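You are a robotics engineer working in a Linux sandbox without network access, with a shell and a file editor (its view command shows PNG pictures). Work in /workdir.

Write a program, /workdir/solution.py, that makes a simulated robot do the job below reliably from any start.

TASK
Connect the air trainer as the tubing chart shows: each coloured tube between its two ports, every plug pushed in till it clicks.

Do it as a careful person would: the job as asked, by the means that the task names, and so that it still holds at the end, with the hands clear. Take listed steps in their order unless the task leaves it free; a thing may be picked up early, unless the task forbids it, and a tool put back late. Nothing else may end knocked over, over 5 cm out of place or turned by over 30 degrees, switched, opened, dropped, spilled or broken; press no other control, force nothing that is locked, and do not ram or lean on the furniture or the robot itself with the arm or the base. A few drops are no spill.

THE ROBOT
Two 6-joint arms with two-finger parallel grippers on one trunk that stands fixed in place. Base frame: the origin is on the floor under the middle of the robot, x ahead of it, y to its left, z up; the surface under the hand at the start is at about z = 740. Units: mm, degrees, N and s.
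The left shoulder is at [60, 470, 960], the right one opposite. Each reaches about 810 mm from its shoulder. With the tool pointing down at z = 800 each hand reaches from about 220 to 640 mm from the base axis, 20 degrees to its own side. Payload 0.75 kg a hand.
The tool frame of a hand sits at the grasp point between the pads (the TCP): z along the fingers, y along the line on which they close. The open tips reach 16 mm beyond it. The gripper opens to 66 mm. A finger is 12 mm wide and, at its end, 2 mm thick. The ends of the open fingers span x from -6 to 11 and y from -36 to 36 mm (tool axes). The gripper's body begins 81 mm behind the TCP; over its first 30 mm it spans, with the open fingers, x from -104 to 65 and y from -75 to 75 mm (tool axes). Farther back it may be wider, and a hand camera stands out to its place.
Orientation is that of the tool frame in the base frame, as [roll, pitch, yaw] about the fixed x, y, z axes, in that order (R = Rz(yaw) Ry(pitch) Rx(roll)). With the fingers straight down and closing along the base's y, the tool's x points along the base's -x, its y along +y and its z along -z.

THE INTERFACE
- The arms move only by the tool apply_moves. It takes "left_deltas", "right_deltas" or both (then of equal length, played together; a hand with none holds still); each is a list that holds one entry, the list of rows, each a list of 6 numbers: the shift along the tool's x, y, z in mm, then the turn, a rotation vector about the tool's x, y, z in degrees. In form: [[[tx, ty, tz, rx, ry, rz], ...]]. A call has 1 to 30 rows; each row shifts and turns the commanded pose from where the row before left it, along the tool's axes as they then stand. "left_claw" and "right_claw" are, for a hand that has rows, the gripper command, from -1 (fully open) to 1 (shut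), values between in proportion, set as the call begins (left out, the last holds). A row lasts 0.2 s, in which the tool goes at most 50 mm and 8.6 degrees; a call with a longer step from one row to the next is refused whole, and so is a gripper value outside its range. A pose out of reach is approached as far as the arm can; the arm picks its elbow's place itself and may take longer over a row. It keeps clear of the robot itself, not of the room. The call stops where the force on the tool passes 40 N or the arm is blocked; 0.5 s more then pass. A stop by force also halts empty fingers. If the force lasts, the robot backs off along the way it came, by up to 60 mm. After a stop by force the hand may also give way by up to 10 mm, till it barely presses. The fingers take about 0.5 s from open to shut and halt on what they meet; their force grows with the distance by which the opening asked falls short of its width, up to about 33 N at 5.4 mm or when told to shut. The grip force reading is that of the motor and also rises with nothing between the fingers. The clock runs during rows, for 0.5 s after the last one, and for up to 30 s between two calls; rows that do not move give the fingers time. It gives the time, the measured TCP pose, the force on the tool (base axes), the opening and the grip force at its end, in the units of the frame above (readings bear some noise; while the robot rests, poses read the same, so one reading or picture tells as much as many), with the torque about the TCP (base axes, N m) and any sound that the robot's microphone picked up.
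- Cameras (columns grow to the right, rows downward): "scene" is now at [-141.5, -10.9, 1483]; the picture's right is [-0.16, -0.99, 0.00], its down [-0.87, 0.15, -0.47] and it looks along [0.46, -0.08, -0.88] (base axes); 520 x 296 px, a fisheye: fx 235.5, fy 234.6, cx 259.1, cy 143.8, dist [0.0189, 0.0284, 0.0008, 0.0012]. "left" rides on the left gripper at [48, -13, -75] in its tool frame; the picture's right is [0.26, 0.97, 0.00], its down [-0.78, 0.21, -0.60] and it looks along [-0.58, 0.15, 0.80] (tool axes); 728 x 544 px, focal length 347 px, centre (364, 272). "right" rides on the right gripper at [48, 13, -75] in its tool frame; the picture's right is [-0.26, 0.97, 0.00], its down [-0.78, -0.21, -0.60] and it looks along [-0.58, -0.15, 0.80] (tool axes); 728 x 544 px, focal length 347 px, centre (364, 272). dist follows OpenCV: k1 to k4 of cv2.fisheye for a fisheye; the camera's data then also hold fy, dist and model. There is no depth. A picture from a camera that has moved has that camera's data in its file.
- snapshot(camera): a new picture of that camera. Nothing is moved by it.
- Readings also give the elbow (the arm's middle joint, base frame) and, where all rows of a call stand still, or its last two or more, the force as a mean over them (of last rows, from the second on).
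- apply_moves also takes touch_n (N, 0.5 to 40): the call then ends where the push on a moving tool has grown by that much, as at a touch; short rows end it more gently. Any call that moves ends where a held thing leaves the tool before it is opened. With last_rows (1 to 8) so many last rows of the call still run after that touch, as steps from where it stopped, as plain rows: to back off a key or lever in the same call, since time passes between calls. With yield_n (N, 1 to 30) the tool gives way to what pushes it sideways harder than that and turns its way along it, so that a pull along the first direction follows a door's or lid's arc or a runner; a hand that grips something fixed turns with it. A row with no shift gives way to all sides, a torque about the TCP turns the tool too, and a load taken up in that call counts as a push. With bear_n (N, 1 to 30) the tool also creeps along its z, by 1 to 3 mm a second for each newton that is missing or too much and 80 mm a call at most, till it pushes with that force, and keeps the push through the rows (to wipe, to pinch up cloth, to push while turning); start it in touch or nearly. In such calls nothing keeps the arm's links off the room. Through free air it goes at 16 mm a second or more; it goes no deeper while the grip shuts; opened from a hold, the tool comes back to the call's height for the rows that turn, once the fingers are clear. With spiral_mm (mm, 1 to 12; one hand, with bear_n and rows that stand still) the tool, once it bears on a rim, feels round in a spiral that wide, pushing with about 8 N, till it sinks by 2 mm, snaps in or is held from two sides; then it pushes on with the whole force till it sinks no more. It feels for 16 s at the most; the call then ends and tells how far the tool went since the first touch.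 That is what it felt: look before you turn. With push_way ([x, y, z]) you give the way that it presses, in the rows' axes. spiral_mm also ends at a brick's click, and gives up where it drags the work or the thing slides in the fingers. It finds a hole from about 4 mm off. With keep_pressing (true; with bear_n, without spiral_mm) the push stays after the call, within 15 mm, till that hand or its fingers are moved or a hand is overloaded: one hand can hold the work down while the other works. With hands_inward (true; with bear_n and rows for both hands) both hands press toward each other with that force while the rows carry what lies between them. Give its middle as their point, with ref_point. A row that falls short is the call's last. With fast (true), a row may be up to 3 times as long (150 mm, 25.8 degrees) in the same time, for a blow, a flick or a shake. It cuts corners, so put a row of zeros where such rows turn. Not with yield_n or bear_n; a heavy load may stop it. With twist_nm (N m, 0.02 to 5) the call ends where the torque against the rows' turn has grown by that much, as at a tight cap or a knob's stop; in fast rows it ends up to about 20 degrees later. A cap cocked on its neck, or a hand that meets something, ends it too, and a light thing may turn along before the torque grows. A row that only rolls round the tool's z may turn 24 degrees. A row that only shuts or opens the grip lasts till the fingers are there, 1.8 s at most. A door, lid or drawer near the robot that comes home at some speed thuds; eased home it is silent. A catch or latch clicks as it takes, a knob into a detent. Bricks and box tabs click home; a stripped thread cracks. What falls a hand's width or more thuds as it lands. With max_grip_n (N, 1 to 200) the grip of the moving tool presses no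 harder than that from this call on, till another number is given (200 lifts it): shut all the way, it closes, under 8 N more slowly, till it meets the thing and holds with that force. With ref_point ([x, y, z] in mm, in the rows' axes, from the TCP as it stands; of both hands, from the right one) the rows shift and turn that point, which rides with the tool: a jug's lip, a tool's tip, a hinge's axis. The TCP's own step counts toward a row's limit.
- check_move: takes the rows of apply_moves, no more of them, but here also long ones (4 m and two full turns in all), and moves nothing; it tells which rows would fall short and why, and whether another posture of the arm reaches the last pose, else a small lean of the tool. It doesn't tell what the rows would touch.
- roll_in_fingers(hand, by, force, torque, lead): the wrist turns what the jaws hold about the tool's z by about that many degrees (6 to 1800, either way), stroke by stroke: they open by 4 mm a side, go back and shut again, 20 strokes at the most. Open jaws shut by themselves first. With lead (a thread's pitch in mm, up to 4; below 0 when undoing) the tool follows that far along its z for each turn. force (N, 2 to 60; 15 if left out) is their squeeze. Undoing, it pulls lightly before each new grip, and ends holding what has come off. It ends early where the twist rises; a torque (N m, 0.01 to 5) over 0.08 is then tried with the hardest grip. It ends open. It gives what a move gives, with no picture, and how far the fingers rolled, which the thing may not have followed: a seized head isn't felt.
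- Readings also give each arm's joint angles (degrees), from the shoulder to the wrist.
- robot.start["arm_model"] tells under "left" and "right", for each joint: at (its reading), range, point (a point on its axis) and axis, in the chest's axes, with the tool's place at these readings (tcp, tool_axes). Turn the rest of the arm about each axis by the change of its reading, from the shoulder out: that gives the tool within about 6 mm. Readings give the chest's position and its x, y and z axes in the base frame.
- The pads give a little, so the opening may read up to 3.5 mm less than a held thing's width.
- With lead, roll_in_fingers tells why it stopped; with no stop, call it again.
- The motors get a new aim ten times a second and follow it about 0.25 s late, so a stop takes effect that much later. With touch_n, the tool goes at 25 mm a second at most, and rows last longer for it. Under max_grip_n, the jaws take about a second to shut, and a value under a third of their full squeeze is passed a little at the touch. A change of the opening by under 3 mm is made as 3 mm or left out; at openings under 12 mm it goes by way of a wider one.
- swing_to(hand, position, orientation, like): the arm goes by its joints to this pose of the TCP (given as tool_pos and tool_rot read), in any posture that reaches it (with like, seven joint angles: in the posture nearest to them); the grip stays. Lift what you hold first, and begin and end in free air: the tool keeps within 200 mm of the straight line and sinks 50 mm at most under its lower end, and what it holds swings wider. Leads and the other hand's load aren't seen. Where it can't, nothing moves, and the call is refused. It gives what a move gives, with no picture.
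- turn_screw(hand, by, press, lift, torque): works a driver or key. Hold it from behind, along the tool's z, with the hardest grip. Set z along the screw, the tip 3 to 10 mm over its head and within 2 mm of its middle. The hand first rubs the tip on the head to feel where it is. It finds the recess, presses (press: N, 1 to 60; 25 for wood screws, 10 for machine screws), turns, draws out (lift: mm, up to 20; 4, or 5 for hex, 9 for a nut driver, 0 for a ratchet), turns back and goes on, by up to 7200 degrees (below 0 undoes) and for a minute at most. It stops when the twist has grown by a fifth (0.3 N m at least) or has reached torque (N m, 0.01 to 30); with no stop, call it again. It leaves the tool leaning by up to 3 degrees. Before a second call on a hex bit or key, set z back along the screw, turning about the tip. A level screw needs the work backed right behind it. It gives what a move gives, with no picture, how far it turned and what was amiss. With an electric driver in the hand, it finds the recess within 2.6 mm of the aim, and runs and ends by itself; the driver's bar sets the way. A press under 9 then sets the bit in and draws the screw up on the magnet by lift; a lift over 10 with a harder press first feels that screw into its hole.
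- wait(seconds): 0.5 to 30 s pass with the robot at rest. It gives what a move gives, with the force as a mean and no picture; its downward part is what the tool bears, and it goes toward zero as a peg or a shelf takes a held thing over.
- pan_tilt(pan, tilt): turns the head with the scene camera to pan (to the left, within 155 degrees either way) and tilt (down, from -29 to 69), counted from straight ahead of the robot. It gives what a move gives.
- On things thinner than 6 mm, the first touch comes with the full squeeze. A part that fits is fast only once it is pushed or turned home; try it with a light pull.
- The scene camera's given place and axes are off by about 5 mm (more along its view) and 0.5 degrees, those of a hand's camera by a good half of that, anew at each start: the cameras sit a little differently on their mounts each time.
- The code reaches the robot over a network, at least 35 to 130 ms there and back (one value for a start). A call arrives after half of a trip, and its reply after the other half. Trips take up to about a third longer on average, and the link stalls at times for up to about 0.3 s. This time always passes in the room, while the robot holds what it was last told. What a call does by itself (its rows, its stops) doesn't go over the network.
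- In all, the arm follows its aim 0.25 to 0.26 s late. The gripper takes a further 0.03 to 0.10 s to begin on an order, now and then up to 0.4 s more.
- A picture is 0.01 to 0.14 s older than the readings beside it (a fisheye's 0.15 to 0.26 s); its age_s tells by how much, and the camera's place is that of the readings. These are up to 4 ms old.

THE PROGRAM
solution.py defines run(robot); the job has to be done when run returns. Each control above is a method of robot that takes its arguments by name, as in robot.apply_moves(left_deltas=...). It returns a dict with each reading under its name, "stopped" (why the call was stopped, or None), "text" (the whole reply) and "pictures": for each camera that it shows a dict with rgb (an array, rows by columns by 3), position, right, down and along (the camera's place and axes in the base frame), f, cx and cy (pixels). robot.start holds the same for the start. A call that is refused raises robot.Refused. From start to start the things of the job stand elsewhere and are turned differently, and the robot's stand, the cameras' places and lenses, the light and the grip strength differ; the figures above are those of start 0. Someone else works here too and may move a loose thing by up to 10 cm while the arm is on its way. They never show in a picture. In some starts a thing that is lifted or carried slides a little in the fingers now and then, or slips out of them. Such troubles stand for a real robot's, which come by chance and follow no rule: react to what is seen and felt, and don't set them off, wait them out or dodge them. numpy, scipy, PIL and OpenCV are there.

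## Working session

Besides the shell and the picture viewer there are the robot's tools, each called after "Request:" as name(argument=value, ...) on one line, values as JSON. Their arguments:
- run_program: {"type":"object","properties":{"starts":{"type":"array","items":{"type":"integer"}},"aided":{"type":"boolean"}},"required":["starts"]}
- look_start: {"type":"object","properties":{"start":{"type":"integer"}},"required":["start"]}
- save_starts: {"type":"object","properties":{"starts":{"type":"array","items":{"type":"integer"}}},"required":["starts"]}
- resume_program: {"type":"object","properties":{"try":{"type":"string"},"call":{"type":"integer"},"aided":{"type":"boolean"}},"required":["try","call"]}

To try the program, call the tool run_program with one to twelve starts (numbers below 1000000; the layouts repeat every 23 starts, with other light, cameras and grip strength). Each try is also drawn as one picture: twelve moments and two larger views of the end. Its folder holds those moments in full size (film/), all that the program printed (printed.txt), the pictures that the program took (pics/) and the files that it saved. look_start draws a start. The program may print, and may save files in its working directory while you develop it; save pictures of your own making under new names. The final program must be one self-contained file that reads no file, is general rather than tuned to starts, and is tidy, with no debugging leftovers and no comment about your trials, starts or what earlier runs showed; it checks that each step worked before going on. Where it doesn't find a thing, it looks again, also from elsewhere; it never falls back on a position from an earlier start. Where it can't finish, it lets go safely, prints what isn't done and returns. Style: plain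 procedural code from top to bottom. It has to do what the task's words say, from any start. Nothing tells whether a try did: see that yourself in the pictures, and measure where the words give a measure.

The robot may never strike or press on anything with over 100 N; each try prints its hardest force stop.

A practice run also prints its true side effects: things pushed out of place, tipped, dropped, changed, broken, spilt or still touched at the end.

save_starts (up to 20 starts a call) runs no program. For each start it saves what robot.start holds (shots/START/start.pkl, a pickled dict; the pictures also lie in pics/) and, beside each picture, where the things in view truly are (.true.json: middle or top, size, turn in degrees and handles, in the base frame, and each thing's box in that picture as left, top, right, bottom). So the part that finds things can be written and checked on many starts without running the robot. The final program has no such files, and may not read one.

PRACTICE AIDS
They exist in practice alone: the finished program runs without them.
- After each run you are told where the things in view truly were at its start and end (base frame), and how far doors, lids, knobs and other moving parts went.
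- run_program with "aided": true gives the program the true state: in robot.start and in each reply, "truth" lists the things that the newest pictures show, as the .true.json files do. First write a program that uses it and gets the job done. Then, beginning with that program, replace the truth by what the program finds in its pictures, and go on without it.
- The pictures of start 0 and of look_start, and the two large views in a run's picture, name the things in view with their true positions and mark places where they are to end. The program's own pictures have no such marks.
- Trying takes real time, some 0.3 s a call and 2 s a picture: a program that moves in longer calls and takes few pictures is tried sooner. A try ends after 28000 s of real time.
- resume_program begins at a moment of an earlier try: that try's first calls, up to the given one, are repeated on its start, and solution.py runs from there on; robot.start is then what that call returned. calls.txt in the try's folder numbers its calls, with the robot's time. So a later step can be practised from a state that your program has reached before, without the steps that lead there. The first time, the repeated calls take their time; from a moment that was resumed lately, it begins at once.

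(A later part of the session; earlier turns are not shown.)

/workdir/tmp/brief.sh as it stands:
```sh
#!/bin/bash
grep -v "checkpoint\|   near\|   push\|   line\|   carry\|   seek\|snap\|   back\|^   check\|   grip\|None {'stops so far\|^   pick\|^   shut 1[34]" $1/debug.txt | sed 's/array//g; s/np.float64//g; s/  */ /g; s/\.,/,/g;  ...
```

```bash
cd /workdir; cat src/h_job.py; cat harness.py dev_solution.py build.sh tmp/v3.py
```

```text
# ---------------------------------------------------------------- the job

def connect(job, colour, plug, port, hand, tilt):
    """Take a plug from the table and push it into its port. Tells how far that got; the hand ends empty."""
    grip = pick_up(job, hand, colour, plug, grip_for(tilt))
    if grip is None:
        return "stuck"
    job["plugs"][colour] = [each for each in job["plugs"][colour] if np.linalg.norm(each[0][0] - plug[0]) > 5]
    cost, roll = best_roll(job, hand, port, grip)
    if cost == np.inf or not carry(job, hand, at_port(job, port, -55, roll), grip):
        set_aside(job, hand)
        return "stuck"
    if not plug_in(job, hand, colour, port, grip, roll):
        set_aside(job, hand)
        check_ports(job, [port])
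        return "missed"
    job["filled"].add(port)
    let_go(job, hand)
    return "in"


def advance(job, colour):
    """Take one loose plug of a tube to its port, or lay the tube so that it can be. Tells if there was a way."""
    save(job, 'c%d' % job['robot'].n)  # DEBUG
    plugs, tries = find_loose(job, colour), job["tries"][colour]
    if not plugs:
        print(colour, 'NOT FOUND')  # DEBUG
        return False
    pairs = pair_up(job, colour, plugs)
    ways = [(cost + 20 * rank, *pair, hand, tilt) for rank, pair in enumerate(pairs)
            for cost, hand, tilt in direct_ways(job, *pair)]
    print(colour, 'call', job["robot"].n, [(p[0].round(), round(heading_of(p)), port) for p, port in pairs], ways and [(round(w[0], 1), *w[2:]) for w in sorted(ways, key=lambda way: way[0])[:1]])  # DEBUG
    if not ways or tries[-2:] == ["stuck", "stuck"] or tries.count("shifted") < 4 and lies_badly(job, colour, pairs):
        if any(shift_tube(job, colour, *pair) for pair in pairs):
            tries.append("shifted")
            return True
    if ways:
        _, plug, port, hand, tilt = min(ways, key=lambda way: way[0])
        tries.append(connect(job, colour, plug, port, hand, tilt))
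        job["failures"] += [(port, hand, tilt)] * (tries[-1] != "in")
        tries[-1] != "in" and print('   FAILED', tries[-1])  # DEBUG
    return bool(ways)


def plug_depth(job, view, port):
    """How deep a view shows the right plug in a port: zero if the port is bare, None if the view doesn't tell."""
    colour = colour_of(port)
    for depth in (SEATED, 8.0, 2.0):
        plug, match, visible = fit_plug(job, view, colour, at_port(job, port, depth, 0), (5, 1, 1, 15, 2, 2), (6, 4, 3, 3))
        tip = (place(plug, [NIPPLE_END, 0, 0]) - port_points(job["errors"])[port]) @ trainer_pose(job["errors"])[1]
        if match > 0.6 and visible > 0.5 and tip[0] > 1 and np.hypot(*tip[1:]) < 4:
            return tip[0]
    plug = at_port(job, port, SEATED, 0)
    in_sight = visible_outline(job, view, plug, False)[2] > 0.6
    return 0.0 if in_sight and overlap(view, colour_layers(view, colour)[0], plug) < 0.2 else None


def see_depths(job, ports, height, back):
    """How deep the plugs stand in some neighbouring ports, measured against the other plugs in the picture."""
    view = overlook(job, port_points(job["errors"])[[ports[0], ports[-1]]].mean(axis=0) - [back, 0, 0], height)
    if view is None:
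        return {}
    show(job, view, 'red', 'check')  # DEBUG
    around = [port for port in job["filled"] if PORT_Y[ports[-1]] - 90 < PORT_Y[port] < PORT_Y[ports[0]] + 90]
    depths = {port: plug_depth(job, view, port) for port in set(ports + around)}
    home = [depth for depth in depths.values() if depth and depth > 9]
    error = np.median(home) - SEATED if len(home) > 2 else 0.0
    print('   check', ports, {p: d and round(float(d), 1) for p, d in depths.items()})  # DEBUG
    return {port: depths[port] and max(depths[port] - error, 1.0) for port in ports if depths[port] is not None}


def push_again(job, port, depth):
    """Take hold of a plug that stands part way in its port and push it home. Tells whether it clicked."""
    (_, roll), hand = min((best_roll(job, hand, port, grip_for(TILTS[1])), hand) for hand in HANDS)
    grip = grip_for(TILTS[1])
    tool = compose(at_port(job, port, depth, roll), invert(grip))
    travel(job, hand, shifted(tool, -40, 0, 90), shifted(tool, -10, 0, 45), opening=26)
    reach_down(job, hand, tool)
    seen = measure_grip(job, hand, colour_of(port), look(job, hand), grip) if holds_plug(job, hand) else None
    pushed = seen is not None and push_home(job, hand, port, seen, roll)
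    let_go(job, hand)
    return pushed


def check_ports(job, ports):
    """Look whether these ports hold their plugs, again from elsewhere if in doubt, and push home what isn't."""
    depths = {}
    for height, back in ((240.0, 15.0), (190.0, 40.0), (160.0, 25.0)):
        left = [port for port in ports if 0 < depths.get(port, 1.0) < SEATED - 1.8]
        while left:
            near = [port for port in left if PORT_Y[left[0]] - PORT_Y[port] < 190]
            depths.update(see_depths(job, near, height, back))
            left = left[len(near):]
    for port, depth in depths.items():
        if depth == 0:
            port in job["filled"] and print('   NOT SEATED', port, depth)  # DEBUG
            job["filled"].discard(port)
            job["unsure"].discard(port)
            job["hints"][colour_of(port)].append(at_port(job, port, -50, 0)[0])
        elif depth < SEATED - 1.8 or port in job["unsure"] or port not in job["filled"]:
            print('   NOT SEATED', port, depth)  # DEBUG
            job["filled"].add(port)
            job["unsure"].add(port)
            if push_again(job, port, depth):
                job["unsure"].discard(port)


def clear_hands(job):
    """Lay down what a hand still holds and take both hands away."""
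    for hand in HANDS:
        if job[hand]["load"] is not None:
            set_aside(job, hand)
        park(job, hand)


def attempt(job, step, *details):
    """Do one step of the job. If an arm can't go on with it, say so and clear the hands."""
    try:
        return step(job, *details)
    except (RuntimeError, job["robot"].Refused) as trouble:
        print("Broke off a step:", trouble)
        clear_hands(job)
        return True


def missing(job):
    return [port for port in range(len(PORTS)) if port not in job["filled"] or port in job["unsure"]]


def connect_all(job):
    """Go through the tubes and check all ports, and again for what is still missing."""
    for _ in range(5):
        for colour in ORDER:
            for _ in range(9):
                if not open_ports(job, colour) or not attempt(job, advance, colour):
                    break
        save(job, 'c%d' % job['robot'].n)  # DEBUG
        attempt(job, check_ports, list(range(len(PORTS))))
        if not missing(job):
            return


def run(robot):
    job = new_job(robot)
    robot.job = job  # DEBUG
    try:
        get_bearings(job)
        print('trainer', trainer_pose(job['errors'])[0], job['errors'][3])  # DEBUG
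        connect_all(job)
        clear_hands(job)
    except (RuntimeError, robot.Refused) as trouble:
        print("Had to give up:", trouble)
    for port in missing(job):
        print(f"Not done: the {colour_of(port)} tube has not clicked into {PORTS[port]}.")
    if not missing(job):
        print("All five tubes are connected.")
import pickle, time, os, numpy as np
np.set_printoptions(precision=1, suppress=True, linewidth=200)
class Tap:
    """Counts the calls and keeps the replies, for looking at a try afterwards."""
    def __init__(s, robot, n=0):
        s.robot=robot; s.start=robot.start; s.Refused=robot.Refused; s.n=n; s.log=[]; s.truth={}; s.last=robot.start; s.t0=time.time()
    def __getattr__(s, name):
        f=getattr(s.robot,name)
        def call(**kw):
            r=f(**kw); s.n+=1
            s.log.append((s.n,name,kw,{k:v for k,v in r.items() if k!='pictures'}))
            if name=='snapshot': s.pic=r
            else: s.last=r
            if r.get('stopped') or r.get('heard'): print('  [call %d]'%s.n, (r.get('stopped') or '').split(';')[0][-60:], r.get('heard') or '')
            return r
        return call
def save(job, name):
    j={k:v for k,v in job.items() if k!='robot'}
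    j['n']=job['robot'].n
    pickle.dump(j,open(name+'.pkl','wb')); print('checkpoint',name,'at call',j['n'])
def restore(robot, path):
    j=pickle.load(open(path,'rb')); j['robot']=Tap(robot,j.pop('n'))
    j.setdefault('clicks',0); j.setdefault('failures',[])
    for h in ('left','right'): j[h]['shoulder']=j[h]['chest']+j[h]['points'][1]; j[h].setdefault('load',None)
    return j
def keep(job, view, name):
    v={k:x for k,x in view.items() if k not in('layers','hsv','grey')}; v['rgb']=v['rgb'].astype(np.uint8)
    j={k:x for k,x in job.items() if k not in('robot','sightings','views')}
    os.makedirs('v',exist_ok=True); pickle.dump((j,v,job['robot'].pic.get('truth')),open('v/%04d_%s.pkl'%(job['robot'].n,name),'wb'))
def load_view(path):
    j,v,t=pickle.load(open(path,'rb')); v['rgb']=v['rgb'].astype(np.float32); v['grey']=v['rgb'].mean(2); v['layers']={}; j.setdefault('sightings',[]); return j,v,t
def dump(job, name='log'):
    pickle.dump(job['robot'].log, open(name+'.pkl','wb'))
def show(job, v, c, name):
    keep(job, v, name)
    if job['robot'].pic.get('truth'): print(name, job['robot'].n, [(t['centre'], t['yaw']+90, t['tilt']) for t in job['robot'].pic.get('truth',[]) if t['name']==c+' tube plug'])

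import builtins
def print(*a):
    with open('debug.txt','a') as f: builtins.print(*a,file=f)
import sys, builtins, traceback
sys.path.insert(0, '/workdir')
import lib, harness
def run(robot):
    tap = harness.Tap(robot)
    try:
        lib.run(tap)
        robot.snapshot(camera='scene')
    except Exception:
        builtins.print(traceback.format_exc()[-900:])
    finally:
        harness.dump(tap.job)
        t = open('debug.txt').read()
        builtins.print('FILLED', len(tap.job['filled']), tap.job['unsure'] or '', {k: t.count(k) for k in ('FAILED stuck', 'FAILED missed', 'FAILED pinch', 'FAILED shift', '   shift', 'SNAG', 'LOST', 'NOT SEATED', 'NOT FOUND', 'Broke', 'pop', 'thud', 'back 0') if k in t})
#!/bin/bash
cd /workdir; cat src/[a-z]_*.py | sed 's/^from scipy import ndimage$/from scipy import ndimage\nfrom harness import *  # DEBUG/' > lib.py
import sys; sys.path.insert(0,'/workdir')
from lib import *; from harness import *; from mont import mont
import glob
# v3.py run cols scale n n n : upright montage of kept views
d=glob.glob('runs/%s/v'%sys.argv[1].replace('s','_start'))[0]
ims=[]
for a in sys.argv[4:]:
    fs=sorted(glob.glob(d+'/*.pkl'))
    fs=[f for f in fs if int(f.split('/')[-1][:4])>=int(a)][:1] if a.isdigit() else [f for f in fs if a in f.split('/')[-1]]
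    for f in fs:
        j,v,t=load_view(f); im=v['rgb'].astype(np.uint8)[:,:,::-1].copy()
        cv2.putText(im,f.split('/')[-1][:-4]+' '+v['hand'],(5,30),0,1.0,(0,255,255),2); ims.append(im)
mont(ims,'tmp/m.png',int(sys.argv[2]),float(sys.argv[3]))
```

```bash
cd /workdir; tmp/brief.sh runs/027_start10; ls runs/027_start10
```

```text
trainer [522.6 110.9 779.4] -0.1309247242380184
green call 45 [[370, 122, 746], -23, 1, [343, 59, 746], -23, 2] [0.3, 1, 'left', 21]
green call 82 [[353, 62, 747], -87, 2] [0.0, 2, 'left', 21]
orange call 121 [[ 383, -160, 747], -7, 9, [390, -93, 749], -5, 7] [0.2, 9, 'right', 21]
orange call 158 [[ 398, -102, 747], 62, 7] [0.3, 7, 'right', 21]
red call 195 [[425, 45, 747], 16, 0, [464, -99, 747], 18, 5] [0.0, 0, 'left', 21]
red call 236 [[461, -90, 747], -54, 5] [1.8, 5, 'right', 21]
yellow call 270 [[ 436, -260, 752], 7, 3, [ 444, -328, 749], 7, 4] [24.9, 4, 'right', 13]
 traced 47 plans 4
 shift right whole 136 [ 301.5 -308.8 742.4] 98 -8 cost 0.1 to [453.7 46.1 739.4]
 aside [0. 0. 0]
 shut 2.3 miss [-1.3 1.5 0.9 0.1 0.2 0.3]
 haul [420.5 -24.6 987. ] lag 2.9 [-5. -5.9 -2.9]
yellow call 299 [[404, 28, 746], -59, 3, [432, 17, 746], 1, 4] [0.0, 3, 'left', 21]
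 FAILED stuck
yellow call 315 [[401, 34, 751], -59, 3, [438, 23, 749], 6, 4] [1.0, 3, 'left', 13]
 haul [413.6 51.9 811.4] lag 1.5 [ 5. -5.7 -2.7]
yellow call 355 [[530, 132, 747], 136, 4] []
 traced 40 plans 0
 traced 47 plans 0
 traced 47 plans 0
blue call 364 [[425, 298, 751], -17, 8, [445, 363, 749], -16, 6] []
 traced 47 plans 4
 shift left whole 136 [289. 360.5 742.3] 95 -5 cost 0.5 to [438.7 -81.8 739.3]
 aside [-0. -0. 0]
 shut 3.2 miss [ 1.2 -2.9 2. -0.4 -0.4 -0.8]
 haul [411.5 0.1 985.5] lag 2.7 [ 5.9 -6.4 1.1]
 haul [434.7 -71.4 985.1] lag 2.2 [-5.4 7.6 -1.2]
blue call 400 [[426, -84, 746], -13, 8, [326, -9, 747], 95, 6] [0.0, 8, 'right', 21]
blue call 436 [[ 370, -114, 745], 92, 6] [0.0, 6, 'right', 21]
yellow call 485 [[533, 127, 749], 144, 4] []
 traced 38 plans 0
 traced 14 plans 0
 traced 40 plans 0
yellow call 505 [[532, 127, 749], 143, 4] []
 traced 38 plans 0
 traced 47 plans 0
 traced 47 plans 0
yellow NOT FOUND
yellow call 586 [[533, 127, 749], 142, 4] []
 traced 38 plans 0
 traced 14 plans 0
 traced 40 plans 0
Not done: the yellow tube has not clicked into MAIN VALVE 14.
c117.pkl
c155.pkl
c190.pkl
c232.pkl
c267.pkl
c296.pkl
c312.pkl
c347.pkl
c362.pkl
c37.pkl
c392.pkl
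c433.pkl
c470.pkl
c483.pkl
c492.pkl
c503.pkl
c512.pkl
c523.pkl
c572.pkl
c584.pkl
c593.pkl
c79.pkl
calls.txt
debug.txt
film
film.png
log.pkl
pics
printed.txt
solution.py
v
```

```bash
cd /workdir; ls runs/027_start10/v | tr '\n' ' '; python tmp/v3.py 027s10 3 0.62 297 300 305 313 316 325 332 348 356
```

```text
0041_find.pkl 0043_find.pkl 0045_find.pkl 0047_pick.pkl 0054_held.pkl 0060_line.pkl 0062_line.pkl 0082_find.pkl 0084_pick.pkl 0091_held.pkl 0100_line.pkl 0102_line.pkl 0121_find.pkl 0123_pick.pkl 0129_held.pkl 0136_line.pkl 0138_line.pkl 0158_find.pkl 0160_pick.pkl 0168_held.pkl 0175_line.pkl 0177_line.pkl 0193_find.pkl 0195_find.pkl 0198_pick.pkl 0204_held.pkl 0213_line.pkl 0215_line.pkl 0236_find.pkl 0238_pick.pkl 0246_held.pkl 0252_line.pkl 0254_line.pkl 0270_find.pkl 0272_trace.pkl 0278_pinch.pkl 0299_find.pkl 0302_pick.pkl 0309_held.pkl 0315_find.pkl 0317_pick.pkl 0323_held.pkl 0329_line.pkl 0331_line.pkl 0350_find.pkl 0352_find.pkl 0355_find.pkl 0358_trace.pkl 0360_trace.pkl 0362_trace.pkl 0364_find.pkl 0366_trace.pkl 0372_pinch.pkl 0396_find.pkl 0398_find.pkl 0400_find.pkl 0402_pick.pkl 0409_held.pkl 0416_line.pkl 0418_line.pkl 0436_find.pkl 0438_pick.pkl 0445_held.pkl 0453_line.pkl 0455_line.pkl 0474_check.pkl 0477_check.pkl 0479_check.pkl 0481_check.pkl 0483_check.pkl 0485_find.pkl 0488_trace.pkl 0490_trace.pkl 0492_trace.pkl 0494_check.pkl 0497_check.pkl 0499_check.pkl 0501_check.pkl 0503_check.pkl 0505_find.pkl 0508_trace.pkl 0510_trace.pkl 0512_trace.pkl 0514_check.pkl 0517_check.pkl 0519_check.pkl 0521_check.pkl 0523_check.pkl 0527_find.pkl 0529_find.pkl 0531_find.pkl 0534_find.pkl 0537_find.pkl 0539_find.pkl 0542_find.pkl 0545_find.pkl 0547_find.pkl 0550_find.pkl 0553_find.pkl 0555_find.pkl 0558_find.pkl 0560_find.pkl 0563_find.pkl 0566_find.pkl 0568_find.pkl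 0570_find.pkl 0572_find.pkl 0575_check.pkl 0578_check.pkl 0580_check.pkl 0582_check.pkl 0584_check.pkl 0586_find.pkl 0589_trace.pkl 0591_trace.pkl 0593_trace.pkl 0595_check.pkl 0598_check.pkl 0600_check.pkl 0602_check.pkl 0604_check.pkl 
```

View /workdir/tmp/m.png

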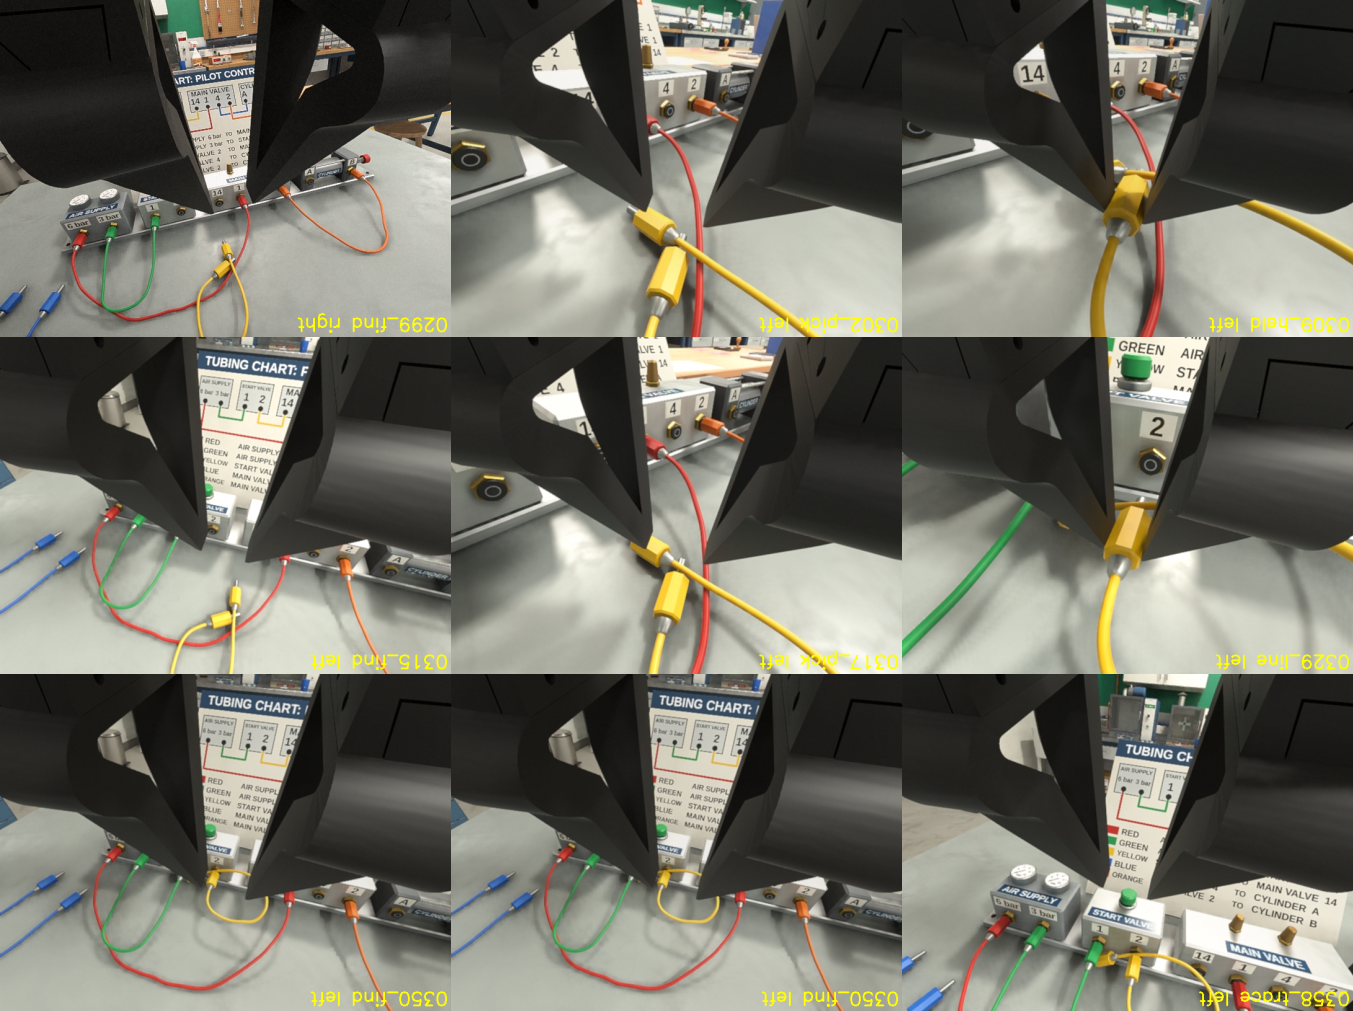

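```bash
cd /workdir; python tmp/v3.py 027s10 2 0.95 358 360 362 474
```

```text
(no output)
```

View /workdir/tmp/m.png

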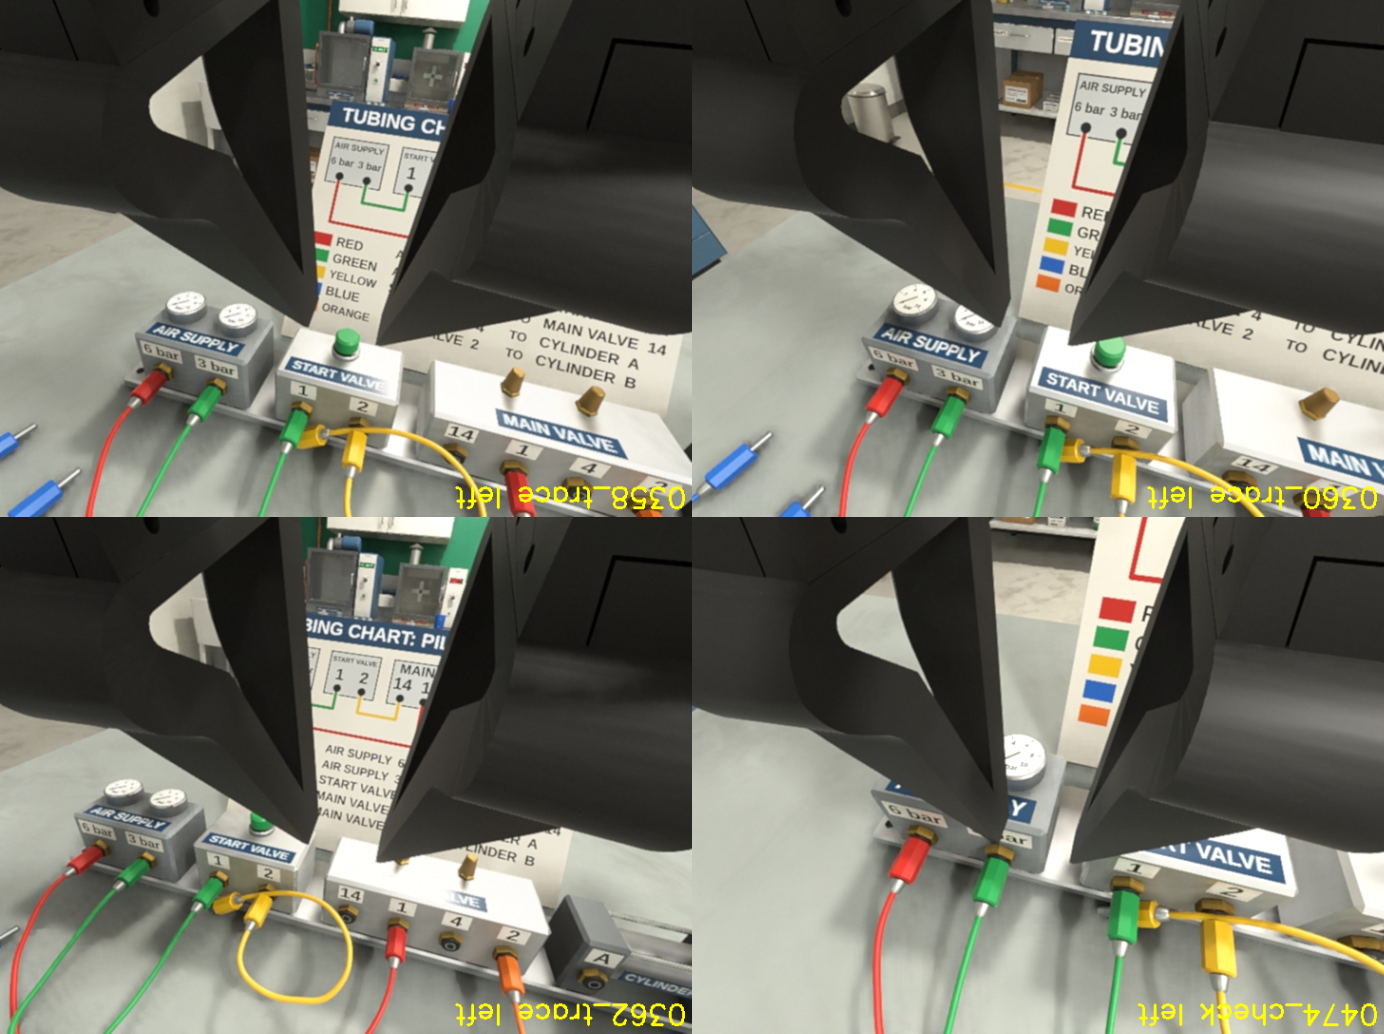

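```bash
cd /workdir; tmp/brief.sh runs/027_start7; echo; tmp/brief.sh runs/027_start3
```

```text
trainer [518.9 161.3 779.9] -0.2628625986346108
green call 41 [[457, 254, 745], -32, 1, [421, 196, 745], -32, 2] [1.0, 1, 'left', 13]
green call 73 [[427, 190, 748], -38, 2] [1.0, 2, 'left', 13]
orange call 105 [[ 420, -183, 747], -32, 9, [ 460, -129, 747], -34, 7] [0.1, 9, 'right', 21]
orange call 141 [[ 465, -128, 747], -8, 7] [0.0, 7, 'right', 21]
red call 179 [[460, 142, 747], -35, 0, [375, 18, 746], -34, 5] [0.7, 0, 'left', 21]
red call 216 [[375, 20, 746], -50, 5] [0.6, 5, 'left', 21]
yellow call 251 [[ 428, -125, 752], -53, 3, [ 365, -180, 750], -61, 4] [25.7, 4, 'right', 28]
 traced 32 plans 4
 shift left near 64 [375.4 -59.7 742.8] 313 92 cost 13.1 to [434.1 134.9 739.8]
 aside [-0.7 -0.7 0. ]
 shut 2.0 miss [ 0.1 -0.2 0.9 0.2 -0.3 -0.1]
yellow call 278 [[392, 119, 748], 62, 3, [398, -2, 747], -52, 4] [0.0, 3, 'left', 21]
yellow call 311 [[379, 52, 747], -104, 4] [0.0, 4, 'left', 21]
blue call 347 [[338, 306, 749], -13, 8, [343, 382, 748], -12, 6] []
 traced 47 plans 4
 shift left whole 112 [209.4 336. 742.7] 329 -59 cost 5.0 to [434.1 -32. 739.7]
 aside [-0.3 -0.4 0. ]
 shut 2.6 miss [ 0.3 -0.2 1.2 -0.1 -0. -0.2]
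blue call 381 [[358, -93, 750], -15, 6, [400, -98, 746], -42, 8] [0.5, 6, 'right', 21]
blue call 426 [[421, -99, 748], -115, 8] [6.0, 8, 'right', 13]
 haul [ 425. -111.8 813. ] lag 1.5 [ 6.7 6.4 -2.6]
 haul [ 427.9 -124.1 813. ] lag 4.7 [ 9.4 8.2 -4.3]
 haul [ 430.7 -136.2 813. ] lag 9.0 [17.1 14.7 -9. ]
 haul [ 433.4 -148.4 812.9] lag 15.0 [ 25.7 21.7 -13.7]
 SNAG
 FAILED stuck
 [call 446] sed its limit at 52 N the readings are from after the stop 
 [call 447] stopped in row 3 right hand: the held thing left the tool 
 [call 448] pop
blue call 449 [[ 435, -137, 747], -72, 8] [0.0, 8, 'right', 21]
 FAILED stuck
blue call 456 [[ 448, -137, 751], -70, 8] [1.0, 8, 'right', 28]
 traced 47 plans 3
 shift right near 64 [443.7 -55.9 742.8] 83 52 cost 0.3 to [ 449.3 -148.6 739.8]
 aside [-0.5 0.1 0. ]
 shut 2.5 miss [ 0.3 -0.2 1.3 0.1 -0.3 -0.1]
 haul [444.1 -52.8 790.3] lag 4.3 [-5.5 -6.8 0.6]
 haul [445. -83.8 831.3] lag 2.0 [ 5.7 6.4 -2.2]
 haul [ 446. -115. 872.3] lag 0.7 [ 5.8 5.9 -0.9]
blue call 479 [[ 404, -135, 750], -38, 8] [0.8, 8, 'right', 28]
 NOT SEATED 7 0.0
orange call 571 [[ 432, -113, 749], -1, 7] [0.0, 7, 'right', 21]
 shut 15.6 miss [ 0.2 0.9 1.1 0.2 -0. 0.3]
 haul [431.2 -79.9 815.3] lag 18.5 [-1.6 -8.4 -1.5]
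 FAILED missed
orange call 609 [[ 474, -145, 748], -23, 7] [0.8, 7, 'right', 28]
 shut 15.2 miss [ 0.1 -0.2 2. -0. -0.1 -0. ]
 haul [ 463.3 -139.8 816.7] lag 8.8 [ 0.9 2. -7. ]
 FAILED missed
orange call 633 [[435, -84, 748], 13, 7] [1.0, 7, 'right', 13]
 FAILED missed
orange call 655 [[419, -77, 751], 29, 7] [3.0, 7, 'right', 21]
 FAILED stuck
orange call 672 [[417, -76, 751], 29, 7] [4.0, 7, 'right', 13]
 FAILED stuck
orange call 688 [[417, -76, 751], 28, 7] [5.1, 7, 'right', 28]
 traced 47 plans 2
 shift right near 64 [ 350. -129.7 742.8] 54 -9 cost 0.1 to [ 434.4 -140.5 739.8]
 aside [ 0.4 -0.3 0. ]
 shut 2.5 miss [-0.4 -0. 1.2 -0.1 -0.2 0.1]
orange call 711 [[ 430, -194, 747], -6, 7] [3.8, 7, 'right', 28]
All five tubes are connected.

trainer [571.6 54.8 780.6] -0.9057487448884557
green call 41 [[451, 112, 746], -14, 2, [468, 178, 745], -14, 1] [0.5, 2, 'left', 21]
green call 73 [[475, 183, 746], 44, 1] [0.0, 1, 'left', 21]
orange call 106 [[ 505, -245, 751], 14, 7, [ 521, -311, 753], 14, 9] [0.7, 7, 'right', 21]
orange call 140 [[ 527, -315, 753], -4, 9] [0.7, 9, 'right', 21]
red call 177 [[449, -15, 749], 29, 0, [ 521, -146, 749], 29, 5] [20.3, 5, 'right', 21]
red call 210 [[448, -13, 749], 6, 0] [4.5, 0, 'left', 28]
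 haul [449.5 20.7 813.6] lag 1.4 [ 4.6 -6.5 -1.9]
yellow call 254 [[ 436, -301, 751], -12, 3, [ 399, -364, 748], -8, 4] [26.2, 4, 'right', 13]
 traced 29 plans 2
 shift right near 64 [ 352.2 -283.6 743.6] 345 60 cost 12.1 to [486.9 29. 740.6]
 aside [-0. -0. 0]
 shut 2.1 miss [-0. -0.3 0.4 0.1 -0.1 -0.2]
 haul [462.4 -24.5 915.9] lag 4.1 [ 6.5 6.1 -0.3]
 haul [483.3 25.4 916. ] lag 0.7 [-5.4 -6.6 -1.1]
yellow call 281 [[428, 20, 749], 86, 3, [ 474, -100, 748], -45, 4] [22.3, 4, 'right', 28]
 traced 47 plans 8
 shift right whole 144 [360.5 -35. 743.6] 52 38 cost 1.1 to [501.9 -10. 740.6]
 aside [-1.2 0.9 0. ]
 shut 2.4 miss [ 2.2 -0.3 -0.8 0.2 -0.3 -0.1]
 haul [451.6 -20.1 996.8] lag 3.0 [5. 6.9 0.7]
 haul [496.5 -12.4 997.1] lag 1.0 [-5.7 -5.4 -2.5]
yellow call 306 [[461, -5, 751], 31, 4, [448, 36, 750], 2, 3] [1.4, 4, 'right', 28]
 haul [469.5 -28.5 815.2] lag 1.8 [ 4.5 6.6 -2.2]
yellow call 340 [[467, 48, 749], 39, 3] [10.0, 3, 'left', 21]
blue call 390 [[375, 217, 747], 13, 8, [361, 283, 747], 14, 6] []
 traced 30 plans 3
 shift left near 64 [291.5 198.3 743.6] 10 -55 cost 12.1 to [ 487. -114.6 740.6]
 aside [ 0.1 -0.5 0. ]
 shut 2.1 miss [ 0.4 0.2 -0.1 0.2 0. 0.1]
blue call 424 [[ 423, -100, 751], -76, 8, [402, 45, 749], 103, 6] [0.5, 8, 'right', 21]
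 traced 36 plans 8
 shift right whole 120 [406.2 38.2 743.6] 279 -9 cost 7.0 to [ 487. -157.7 740.6]
 aside [-2.5 -0.4 0. ]
 shut 15.0 miss [ 0.7 0.3 0.5 -0. -0.3 0.1]
 FAILED pinch
blue call 440 [[424, -98, 750], -69, 8, [403, 46, 747], 89, 6] [0.3, 8, 'right', 21]
 traced 36 plans 8
 shift right whole 120 [405.1 38. 743.6] 267 3 cost 10.2 to [ 487. -157.7 740.6]
 aside [-4. 0.2 0. ]
 FAILED pinch
blue call 457 [[424, -98, 749], -69, 8, [403, 45, 748], 88, 6] [0.3, 8, 'right', 21]
 traced 36 plans 8
 shift right near 64 [400.8 -17.5 743.6] 85 50 cost 12.5 to [ 487. -254.6 740.6]
 aside [-0.5 0. 0. ]
 shut 2.1 miss [-0.7 -0.2 -0.2 -0.2 0. 0.1]
 haul [400.9 -17.2 874.3] lag 2.1 [ 5.1 6.6 -0.5]
blue call 490 [[ 417, -148, 750], -160, 8, [ 361, -117, 749], 130, 6] [20.0, 6, 'right', 21]
blue call 533 [[ 433, -124, 750], 148, 8] []
 traced 47 plans 1
 shift right near 56 [ 490.6 -172.7 743.7] 99 -144 cost 0.6 to [ 502. -254.6 740.7]
 aside [0.5 0.1 0. ]
 shut 2.8 miss [-0.1 1.1 0.9 0. 0. 0.2]
blue call 556 [[ 489, -225, 750], -15, 8] [0.0, 8, 'right', 21]
All five tubes are connected.
```

```bash
cd /workdir; ls runs/027_start7/v | tr '\n' ' ' | cut -c600-; python tmp/v3.py 027s7 3 0.62 381 383 390 396 426 428 435 449 456
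```

```text
.pkl 0313_pick.pkl 0319_held.pkl 0327_line.pkl 0329_line.pkl 0347_find.pkl 0349_trace.pkl 0355_pinch.pkl 0379_find.pkl 0381_find.pkl 0383_pick.pkl 0389_held.pkl 0395_line.pkl 0397_line.pkl 0412_find.pkl 0414_find.pkl 0416_find.pkl 0419_find.pkl 0421_find.pkl 0424_find.pkl 0426_find.pkl 0428_pick.pkl 0434_held.pkl 0449_find.pkl 0451_pick.pkl 0454_find.pkl 0456_find.pkl 0458_trace.pkl 0462_pinch.pkl 0479_find.pkl 0481_pick.pkl 0488_held.pkl 0493_line.pkl 0495_line.pkl 0515_check.pkl 0517_check.pkl 0520_check.pkl 0522_find.pkl 0524_find.pkl 0526_find.pkl 0529_find.pkl 0532_find.pkl 0534_find.pkl 0537_find.pkl 0540_find.pkl 0542_find.pkl 0545_find.pkl 0548_find.pkl 0551_find.pkl 0553_find.pkl 0556_find.pkl 0558_find.pkl 0561_find.pkl 0564_find.pkl 0567_find.pkl 0569_find.pkl 0571_find.pkl 0574_pick.pkl 0582_held.pkl 0586_line.pkl 0588_line.pkl 0600_line.pkl 0607_check.pkl 0609_find.pkl 0611_pick.pkl 0619_held.pkl 0624_line.pkl 0631_check.pkl 0633_find.pkl 0635_pick.pkl 0643_held.pkl 0647_line.pkl 0653_check.pkl 0655_find.pkl 0657_pick.pkl 0665_held.pkl 0672_find.pkl 0674_pick.pkl 0681_held.pkl 0688_find.pkl 0690_trace.pkl 0694_pinch.pkl 0711_find.pkl 0713_pick.pkl 0720_held.pkl 0726_line.pkl 0728_line.pkl 0745_check.pkl 0747_check.pkl 0750_check.pkl 
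```

View /workdir/tmp/m.png

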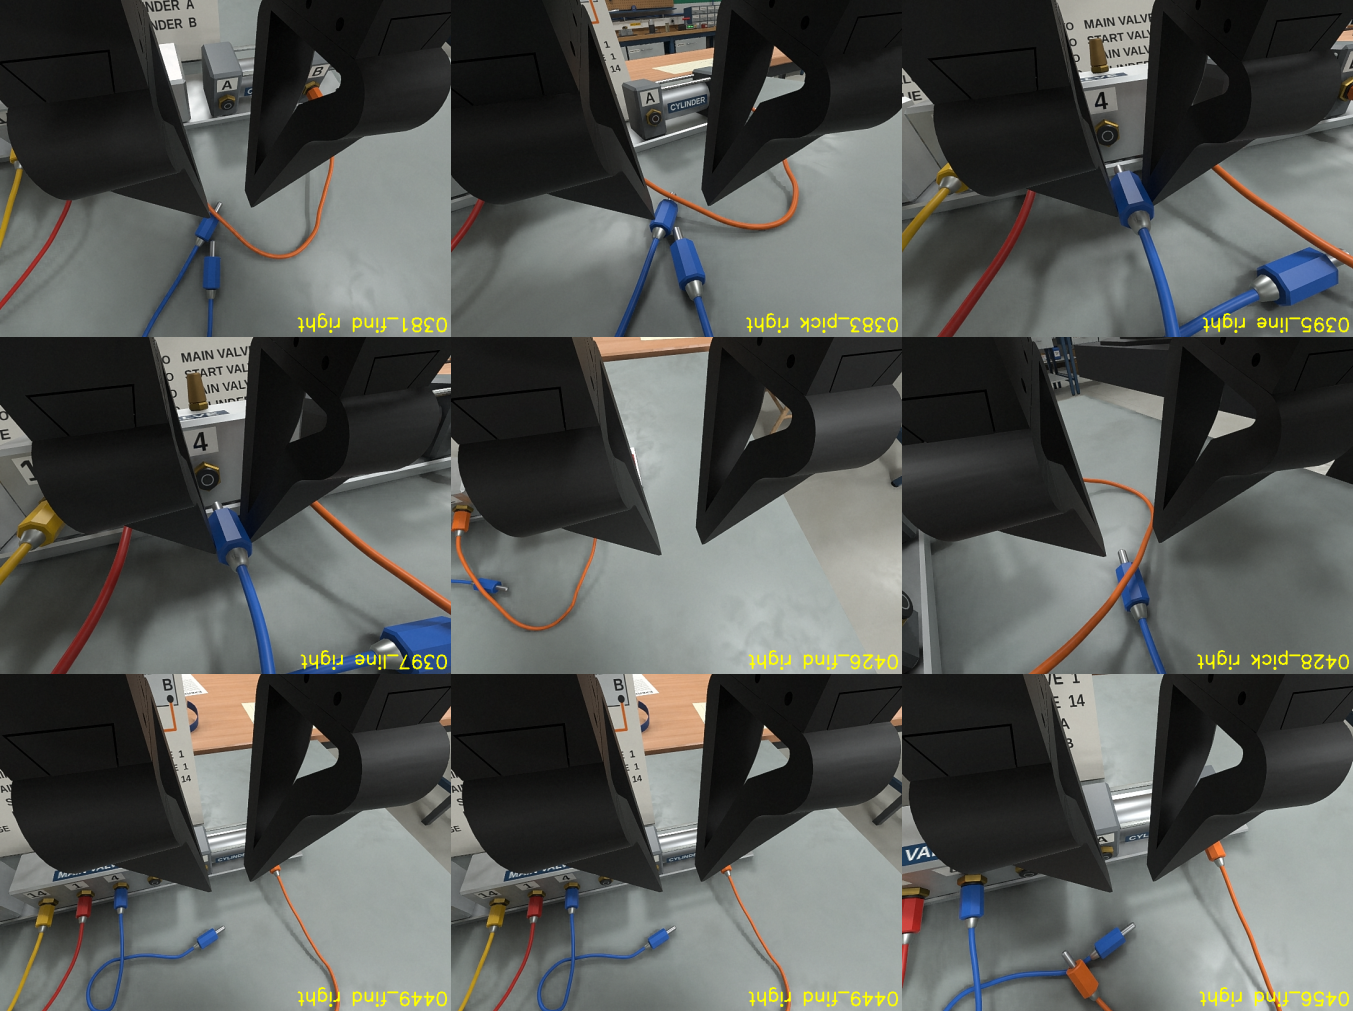

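```bash
cd /workdir; python tmp/v3.py 027s7 4 0.47 571 574 582 586 588 600 609 611 619 624 633 635 643 647 657 665; awk '/orange call 571/,/orange call 688/' runs/027_start7/debug.txt | sed 's/array//g; s/np.float64//g; s/  */ /g' | cut -c1-140
```

```text
orange call 571 [(([ 432., -113., 749.]), -1, 7)] [((0.0), 7, 'right', 21)]
 pick right [ 431. -114. 749.3] 1 change [-0.9 -0.6 0.2 0. 0. 2.3] match 0.81
 shut 15.6 miss [ 0.2 0.9 1.1 0.2 -0. 0.3]
 grip [ 3.3 -0.9 -2.3 -2. -0.5 0.2]
 haul [431.2 -79.9 815.3] lag 18.5 [-1.6 -8.4 -1.5]
 line -38 True grip change [ 0.6 -0.3 -0.5 -1.6 -2.2 0.2] tip [-36.3 -5.9 -5.5]
 line -24 True grip change [-0.2 0.1 0.1 0.4 0.2 0.1] tip [-24.3 -2.6 -5.8]
 near -2.5 [-3.5 -1.6 -2.4] [-7. -9.1 0.8]
 near 2.5 [ 0.8 -2. -2.6] [-12.9 -9.2 1.4]
 seek 2.0 [12.8 -6.9 1.8] [-4.9 -4.9 -2.2]
 back 0 [ 9.4 -3.6 3.2] [-6.6 -9.9 0.3]
 back 3 [4.6 0.2 2.7] [-0.3 -5. -0.1]
 back 5 [-3.1 2.5 -2. ] [ 1.5 -3.6 -0.8]
 check [7] {8: 14.7, 6: 14.4, 7: 0.0}
 FAILED missed
checkpoint c607 at call 607
orange call 609 [(([ 474., -145., 748.]), -23, 7)] [((0.8), 7, 'right', 28)]
 pick right [ 472.7 -144.4 750.6] -23 change [-0.9 0.9 2.5 0. 0. 0. ] match 1.00
 shut 15.2 miss [ 0.1 -0.2 2. -0. -0.1 -0. ]
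 grip [ 0.9 -0.3 -3.6 -1.1 -2.7 -0.3]
 haul [ 463.3 -139.8 816.7] lag 8.8 [ 0.9 2. -7. ]
 check [7] {8: 14.9, 6: 14.9, 7: 0.0}
 FAILED missed
checkpoint c631 at call 631
orange call 633 [(([435., -84., 748.]), 13, 7)] [((1.0), 7, 'right', 13)]
 pick right [434.9 -83.9 750.7] 14 change [0.1 0.3 2.6 0. 0. 0.3] match 0.81
 shut 14.0 miss [ 1.3 1. 3.2 0.3 -0.4 -0.1]
 grip [ 0.5 -0.2 -2.9 -1.6 -9.6 -0.1]
 check [7] {8: 15.2, 6: 15.1, 7: 0.0}
 FAILED missed
checkpoint c653 at call 653
orange call 655 [(([419., -77., 751.]), 29, 7)] [((3.0), 7, 'right', 21)]
 pick right [417.8 -77.4 757.7] 28 change [-0.8 0. 6.3 0. 0. -0.6] match 0.92
 shut 14.8 miss [ 0.2 0.5 1.2 0.1 -0.1 0. ]
 grip [ 0.4 0.4 -0.5 1.8 -32.4 1.9]
 FAILED stuck
checkpoint c669 at call 669
orange call 672 [(([417., -76., 751.]), 29, 7)] [((4.0), 7, 'right', 13)]
 pick right [416.5 -76. 756. ] 31 change [-0.5 0.4 5.4 0. 0. 1.4] match 0.96
 shut 14.8 miss [ 0.6 -0.3 0.2 0. -0.2 -0.2]
 grip [ 0.4 0.5 -0.6 1.8 -30.1 1.4]
 FAILED stuck
checkpoint c685 at call 685
orange call 688 [(([417., -76., 751.]), 28, 7)] [((5.1), 7, 'right', 28)]
```

View /workdir/tmp/m.png

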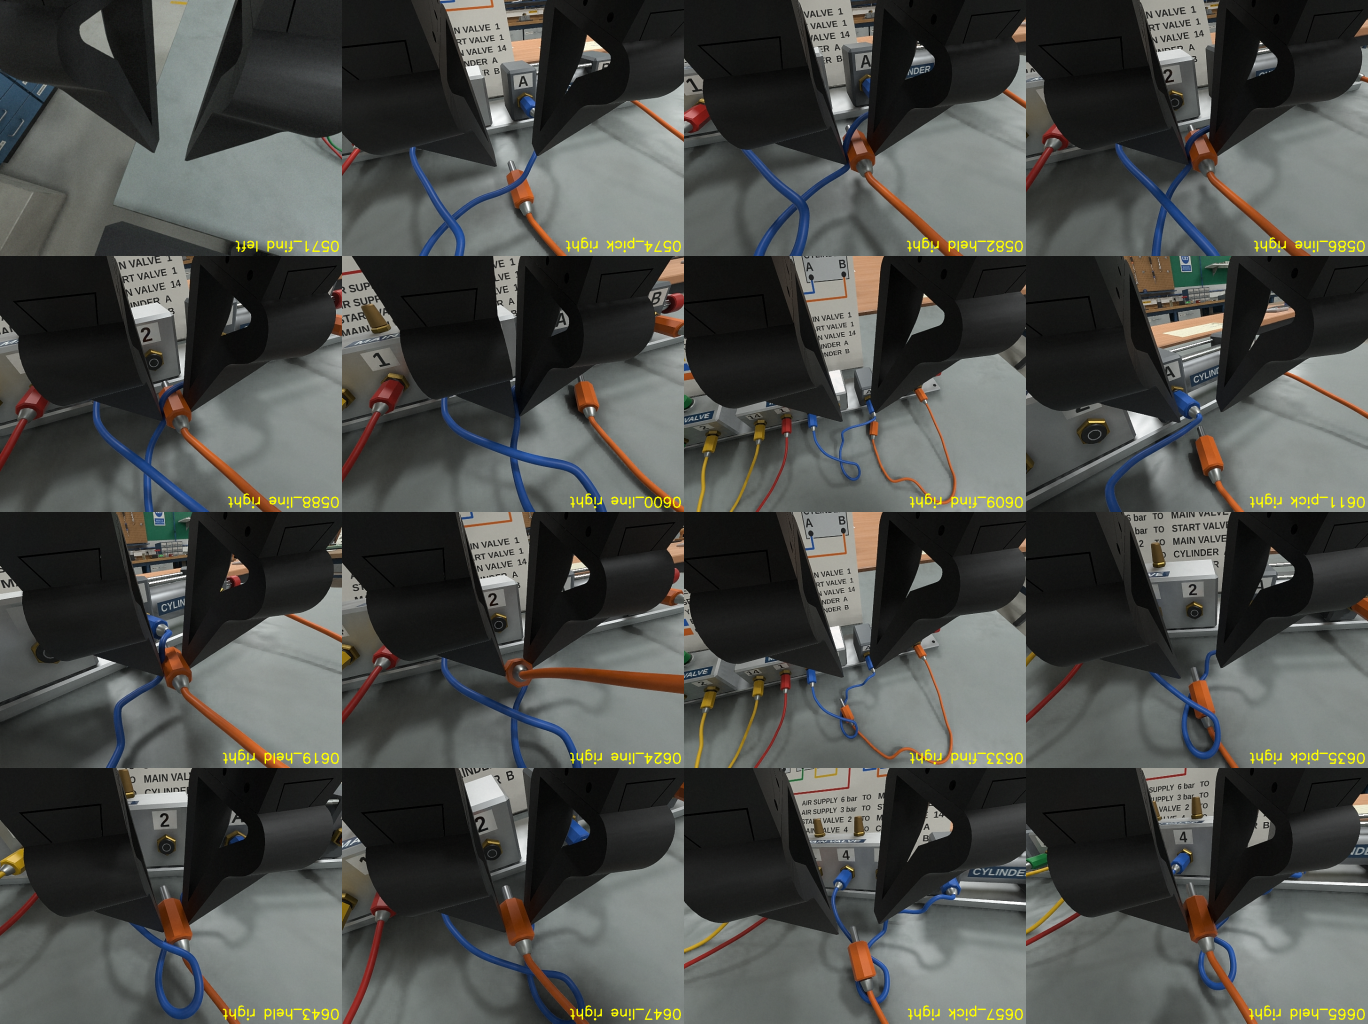

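```bash
cd /workdir; for s in 8 21 9; do echo "== $s"; tmp/brief.sh runs/027_start$s | grep -v "aside\|traced"; done
```

```text
== 8
trainer [518.1 263.6 779.9] -0.2740366588405047
green call 47 [[323, 321, 750], 37, 1, [364, 266, 748], 38, 2] [0.5, 1, 'left', 21]
green call 84 [[376, 258, 751], -13, 2] [1.5, 2, 'left', 13]
 FAILED stuck
green call 98 [[395, 253, 751], -59, 2] [1.8, 2, 'left', 21]
 FAILED missed
green call 146 [[424, 290, 752], -38, 2] [4.2, 2, 'left', 13]
orange call 181 [[405, -40, 748], -7, 9, [413, 28, 748], -7, 7] [0.0, 9, 'right', 21]
orange call 218 [[417, 22, 749], 50, 7] [2.2, 7, 'right', 21]
red call 252 [[446, 241, 750], 7, 0, [456, 100, 751], 4, 5] [0.7, 0, 'left', 21]
red call 289 [[455, 104, 748], -40, 5] [0.0, 5, 'left', 21]
yellow call 321 [[ 467, -147, 746], 5, 3, [ 470, -215, 747], 2, 4] []
 shift right whole 136 [ 328.2 -185.9 742.9] -88 -2 cost 0.1 to [434. 76.6 739.9]
 shut 2.6 miss [-0.9 2.1 0.7 0.2 -0.1 0.3]
 haul [405.2 2.7 986.1] lag 3.9 [6. 6.2 0.2]
 haul [429.9 66.1 985.7] lag 2.4 [-4.7 -6.8 -1.1]
yellow call 349 [[397, 138, 751], 14, 3, [403, 39, 748], 4, 4] [0.0, 3, 'left', 21]
 [call 358] stopped in row 1 left hand: the held thing left the tool 
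 LOST or stopped 0.0
 FAILED stuck
yellow call 363 [[397, 137, 754], 10, 3, [402, 40, 751], 4, 4] [0.9, 3, 'left', 28]
yellow call 400 [[394, 66, 750], -66, 4] [0.0, 4, 'left', 21]
blue call 433 [[462, 503, 750], -40, 8, [505, 555, 748], -40, 6] [4.3, 8, 'left', 28]
 shift left whole 136 [361.2 614.4 742.9] 250 20 cost 0.1 to [433.9 48.7 739.9]
 shut 2.4 miss [ 1. -3.3 0. -0.8 -0.3 0.2]
blue call 464 [[404, -1, 748], -7, 8, [426, 45, 747], -19, 6] [0.2, 8, 'right', 21]
blue call 500 [[433, 48, 747], 34, 6] [0.5, 6, 'left', 21]
All five tubes are connected.
== 21
trainer [519.4 263.1 780.6] 0.1977522788199044
green call 45 [[335, 354, 746], 27, 1, [367, 294, 745], 29, 2] [2.3, 1, 'left', 21]
green call 82 [[383, 283, 750], -37, 2] [2.8, 2, 'left', 13]
orange call 114 [[422, -22, 748], -32, 9, [458, 36, 750], -32, 7] [2.2, 9, 'right', 21]
orange call 150 [[459, 26, 749], 40, 7] [2.9, 7, 'right', 28]
red call 186 [[466, 243, 748], -32, 0, [393, 113, 750], -29, 5] [1.1, 0, 'left', 13]
red call 226 [[394, 116, 751], -61, 5] [0.8, 5, 'left', 21]
yellow call 265 [[ 462, -154, 746], 20, 3, [ 486, -218, 747], 21, 4] []
 shift right whole 136 [ 340.2 -234.8 743.1] -69 -21 cost 0.1 to [434.6 77.1 740.1]
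 shut 1.9 miss [-1.5 2.7 1.2 0. -0.1 0.1]
yellow call 296 [[398, 87, 749], -17, 3, [405, 46, 749], 6, 4] [0.0, 3, 'left', 21]
yellow call 334 [[401, 60, 749], -65, 4] [0.0, 4, 'left', 21]
blue call 369 [[382, 431, 750], -30, 8, [416, 490, 749], -30, 6] [14.6, 8, 'left', 21]
 shift left whole 136 [265.1 524.7 743.1] 260 10 cost 1.8 to [434.8 49.1 740.1]
 shut 3.0 miss [ 1. -0.6 0.3 0.2 -0.4 0. ]
blue call 422 [[416, 26, 747], -31, 8, [414, 49, 750], 13, 6] [4.6, 8, 'left', 28]
blue call 457 [[401, 16, 750], 98, 6] [10.8, 6, 'right', 28]
 haul [413.3 32.1 811.9] lag 1.3 [-4.5 -6.9 0. ]
All five tubes are connected.
== 9
trainer [567.2 221.9 780.7] 0.8567126400632034
green call 47 [[384, 298, 748], -14, 1, [368, 232, 747], -14, 2] [3.1, 1, 'left', 13]
green call 83 [[379, 215, 747], -90, 2] [0.0, 2, 'left', 21]
orange call 121 [[ 488, -101, 748], 34, 7, [ 525, -157, 749], 33, 9] [3.2, 7, 'right', 21]
orange call 155 [[ 495, -130, 748], -18, 9] [0.0, 9, 'right', 21]
red call 187 [[418, 163, 753], 21, 0, [471, 23, 750], 21, 5] [0.5, 0, 'left', 21]
red call 227 [[471, 31, 747], -53, 5] [0.6, 5, 'left', 21]
 haul [473.5 46.6 813.4] lag 1.3 [ 5.7 -4.9 -2.8]
yellow call 264 [[ 447, -148, 749], 1, 3, [ 448, -216, 750], 1, 4] []
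 shift right whole 136 [ 306.9 -182.1 743.2] -90 0 cost 0.1 to [481.5 35.8 740.2]
 shut 2.4 miss [ 0.4 1.1 0.5 0.1 -0.3 0.3]
 haul [394.2 -76.2 985.7] lag 3.1 [-6.4 -5.8 -2.2]
yellow call 291 [[447, 75, 748], 3, 3, [447, -3, 748], 2, 4] [0.0, 3, 'left', 21]
 haul [455.5 115.4 814.2] lag 1.3 [ 3.8 -6.4 -3. ]
yellow call 327 [[446, 19, 749], -70, 4] [0.0, 4, 'left', 21]
 haul [461. 58.8 814.3] lag 0.9 [ 5.5 -6.1 -1.7]
blue call 363 [[516, 401, 750], 17, 8, [497, 465, 754], 17, 6] [25.6, 6, 'left', 21]
 shift left near 64 [433.7 375.7 743.2] 17 -62 cost 12.1 to [401.5 -89.1 740.2]
 shut 2.4 miss [-1.7 -1.1 0.1 -0. 0.4 -0.3]
blue call 393 [[341, -84, 748], -86, 8, [403, 30, 746], 33, 6] [1.6, 8, 'right', 21]
blue call 428 [[416, 10, 748], 92, 6] [11.1, 6, 'right', 28]
 FAILED stuck
blue call 444 [[415, 6, 747], 101, 6] [14.1, 6, 'right', 28]
All five tubes are connected.
```

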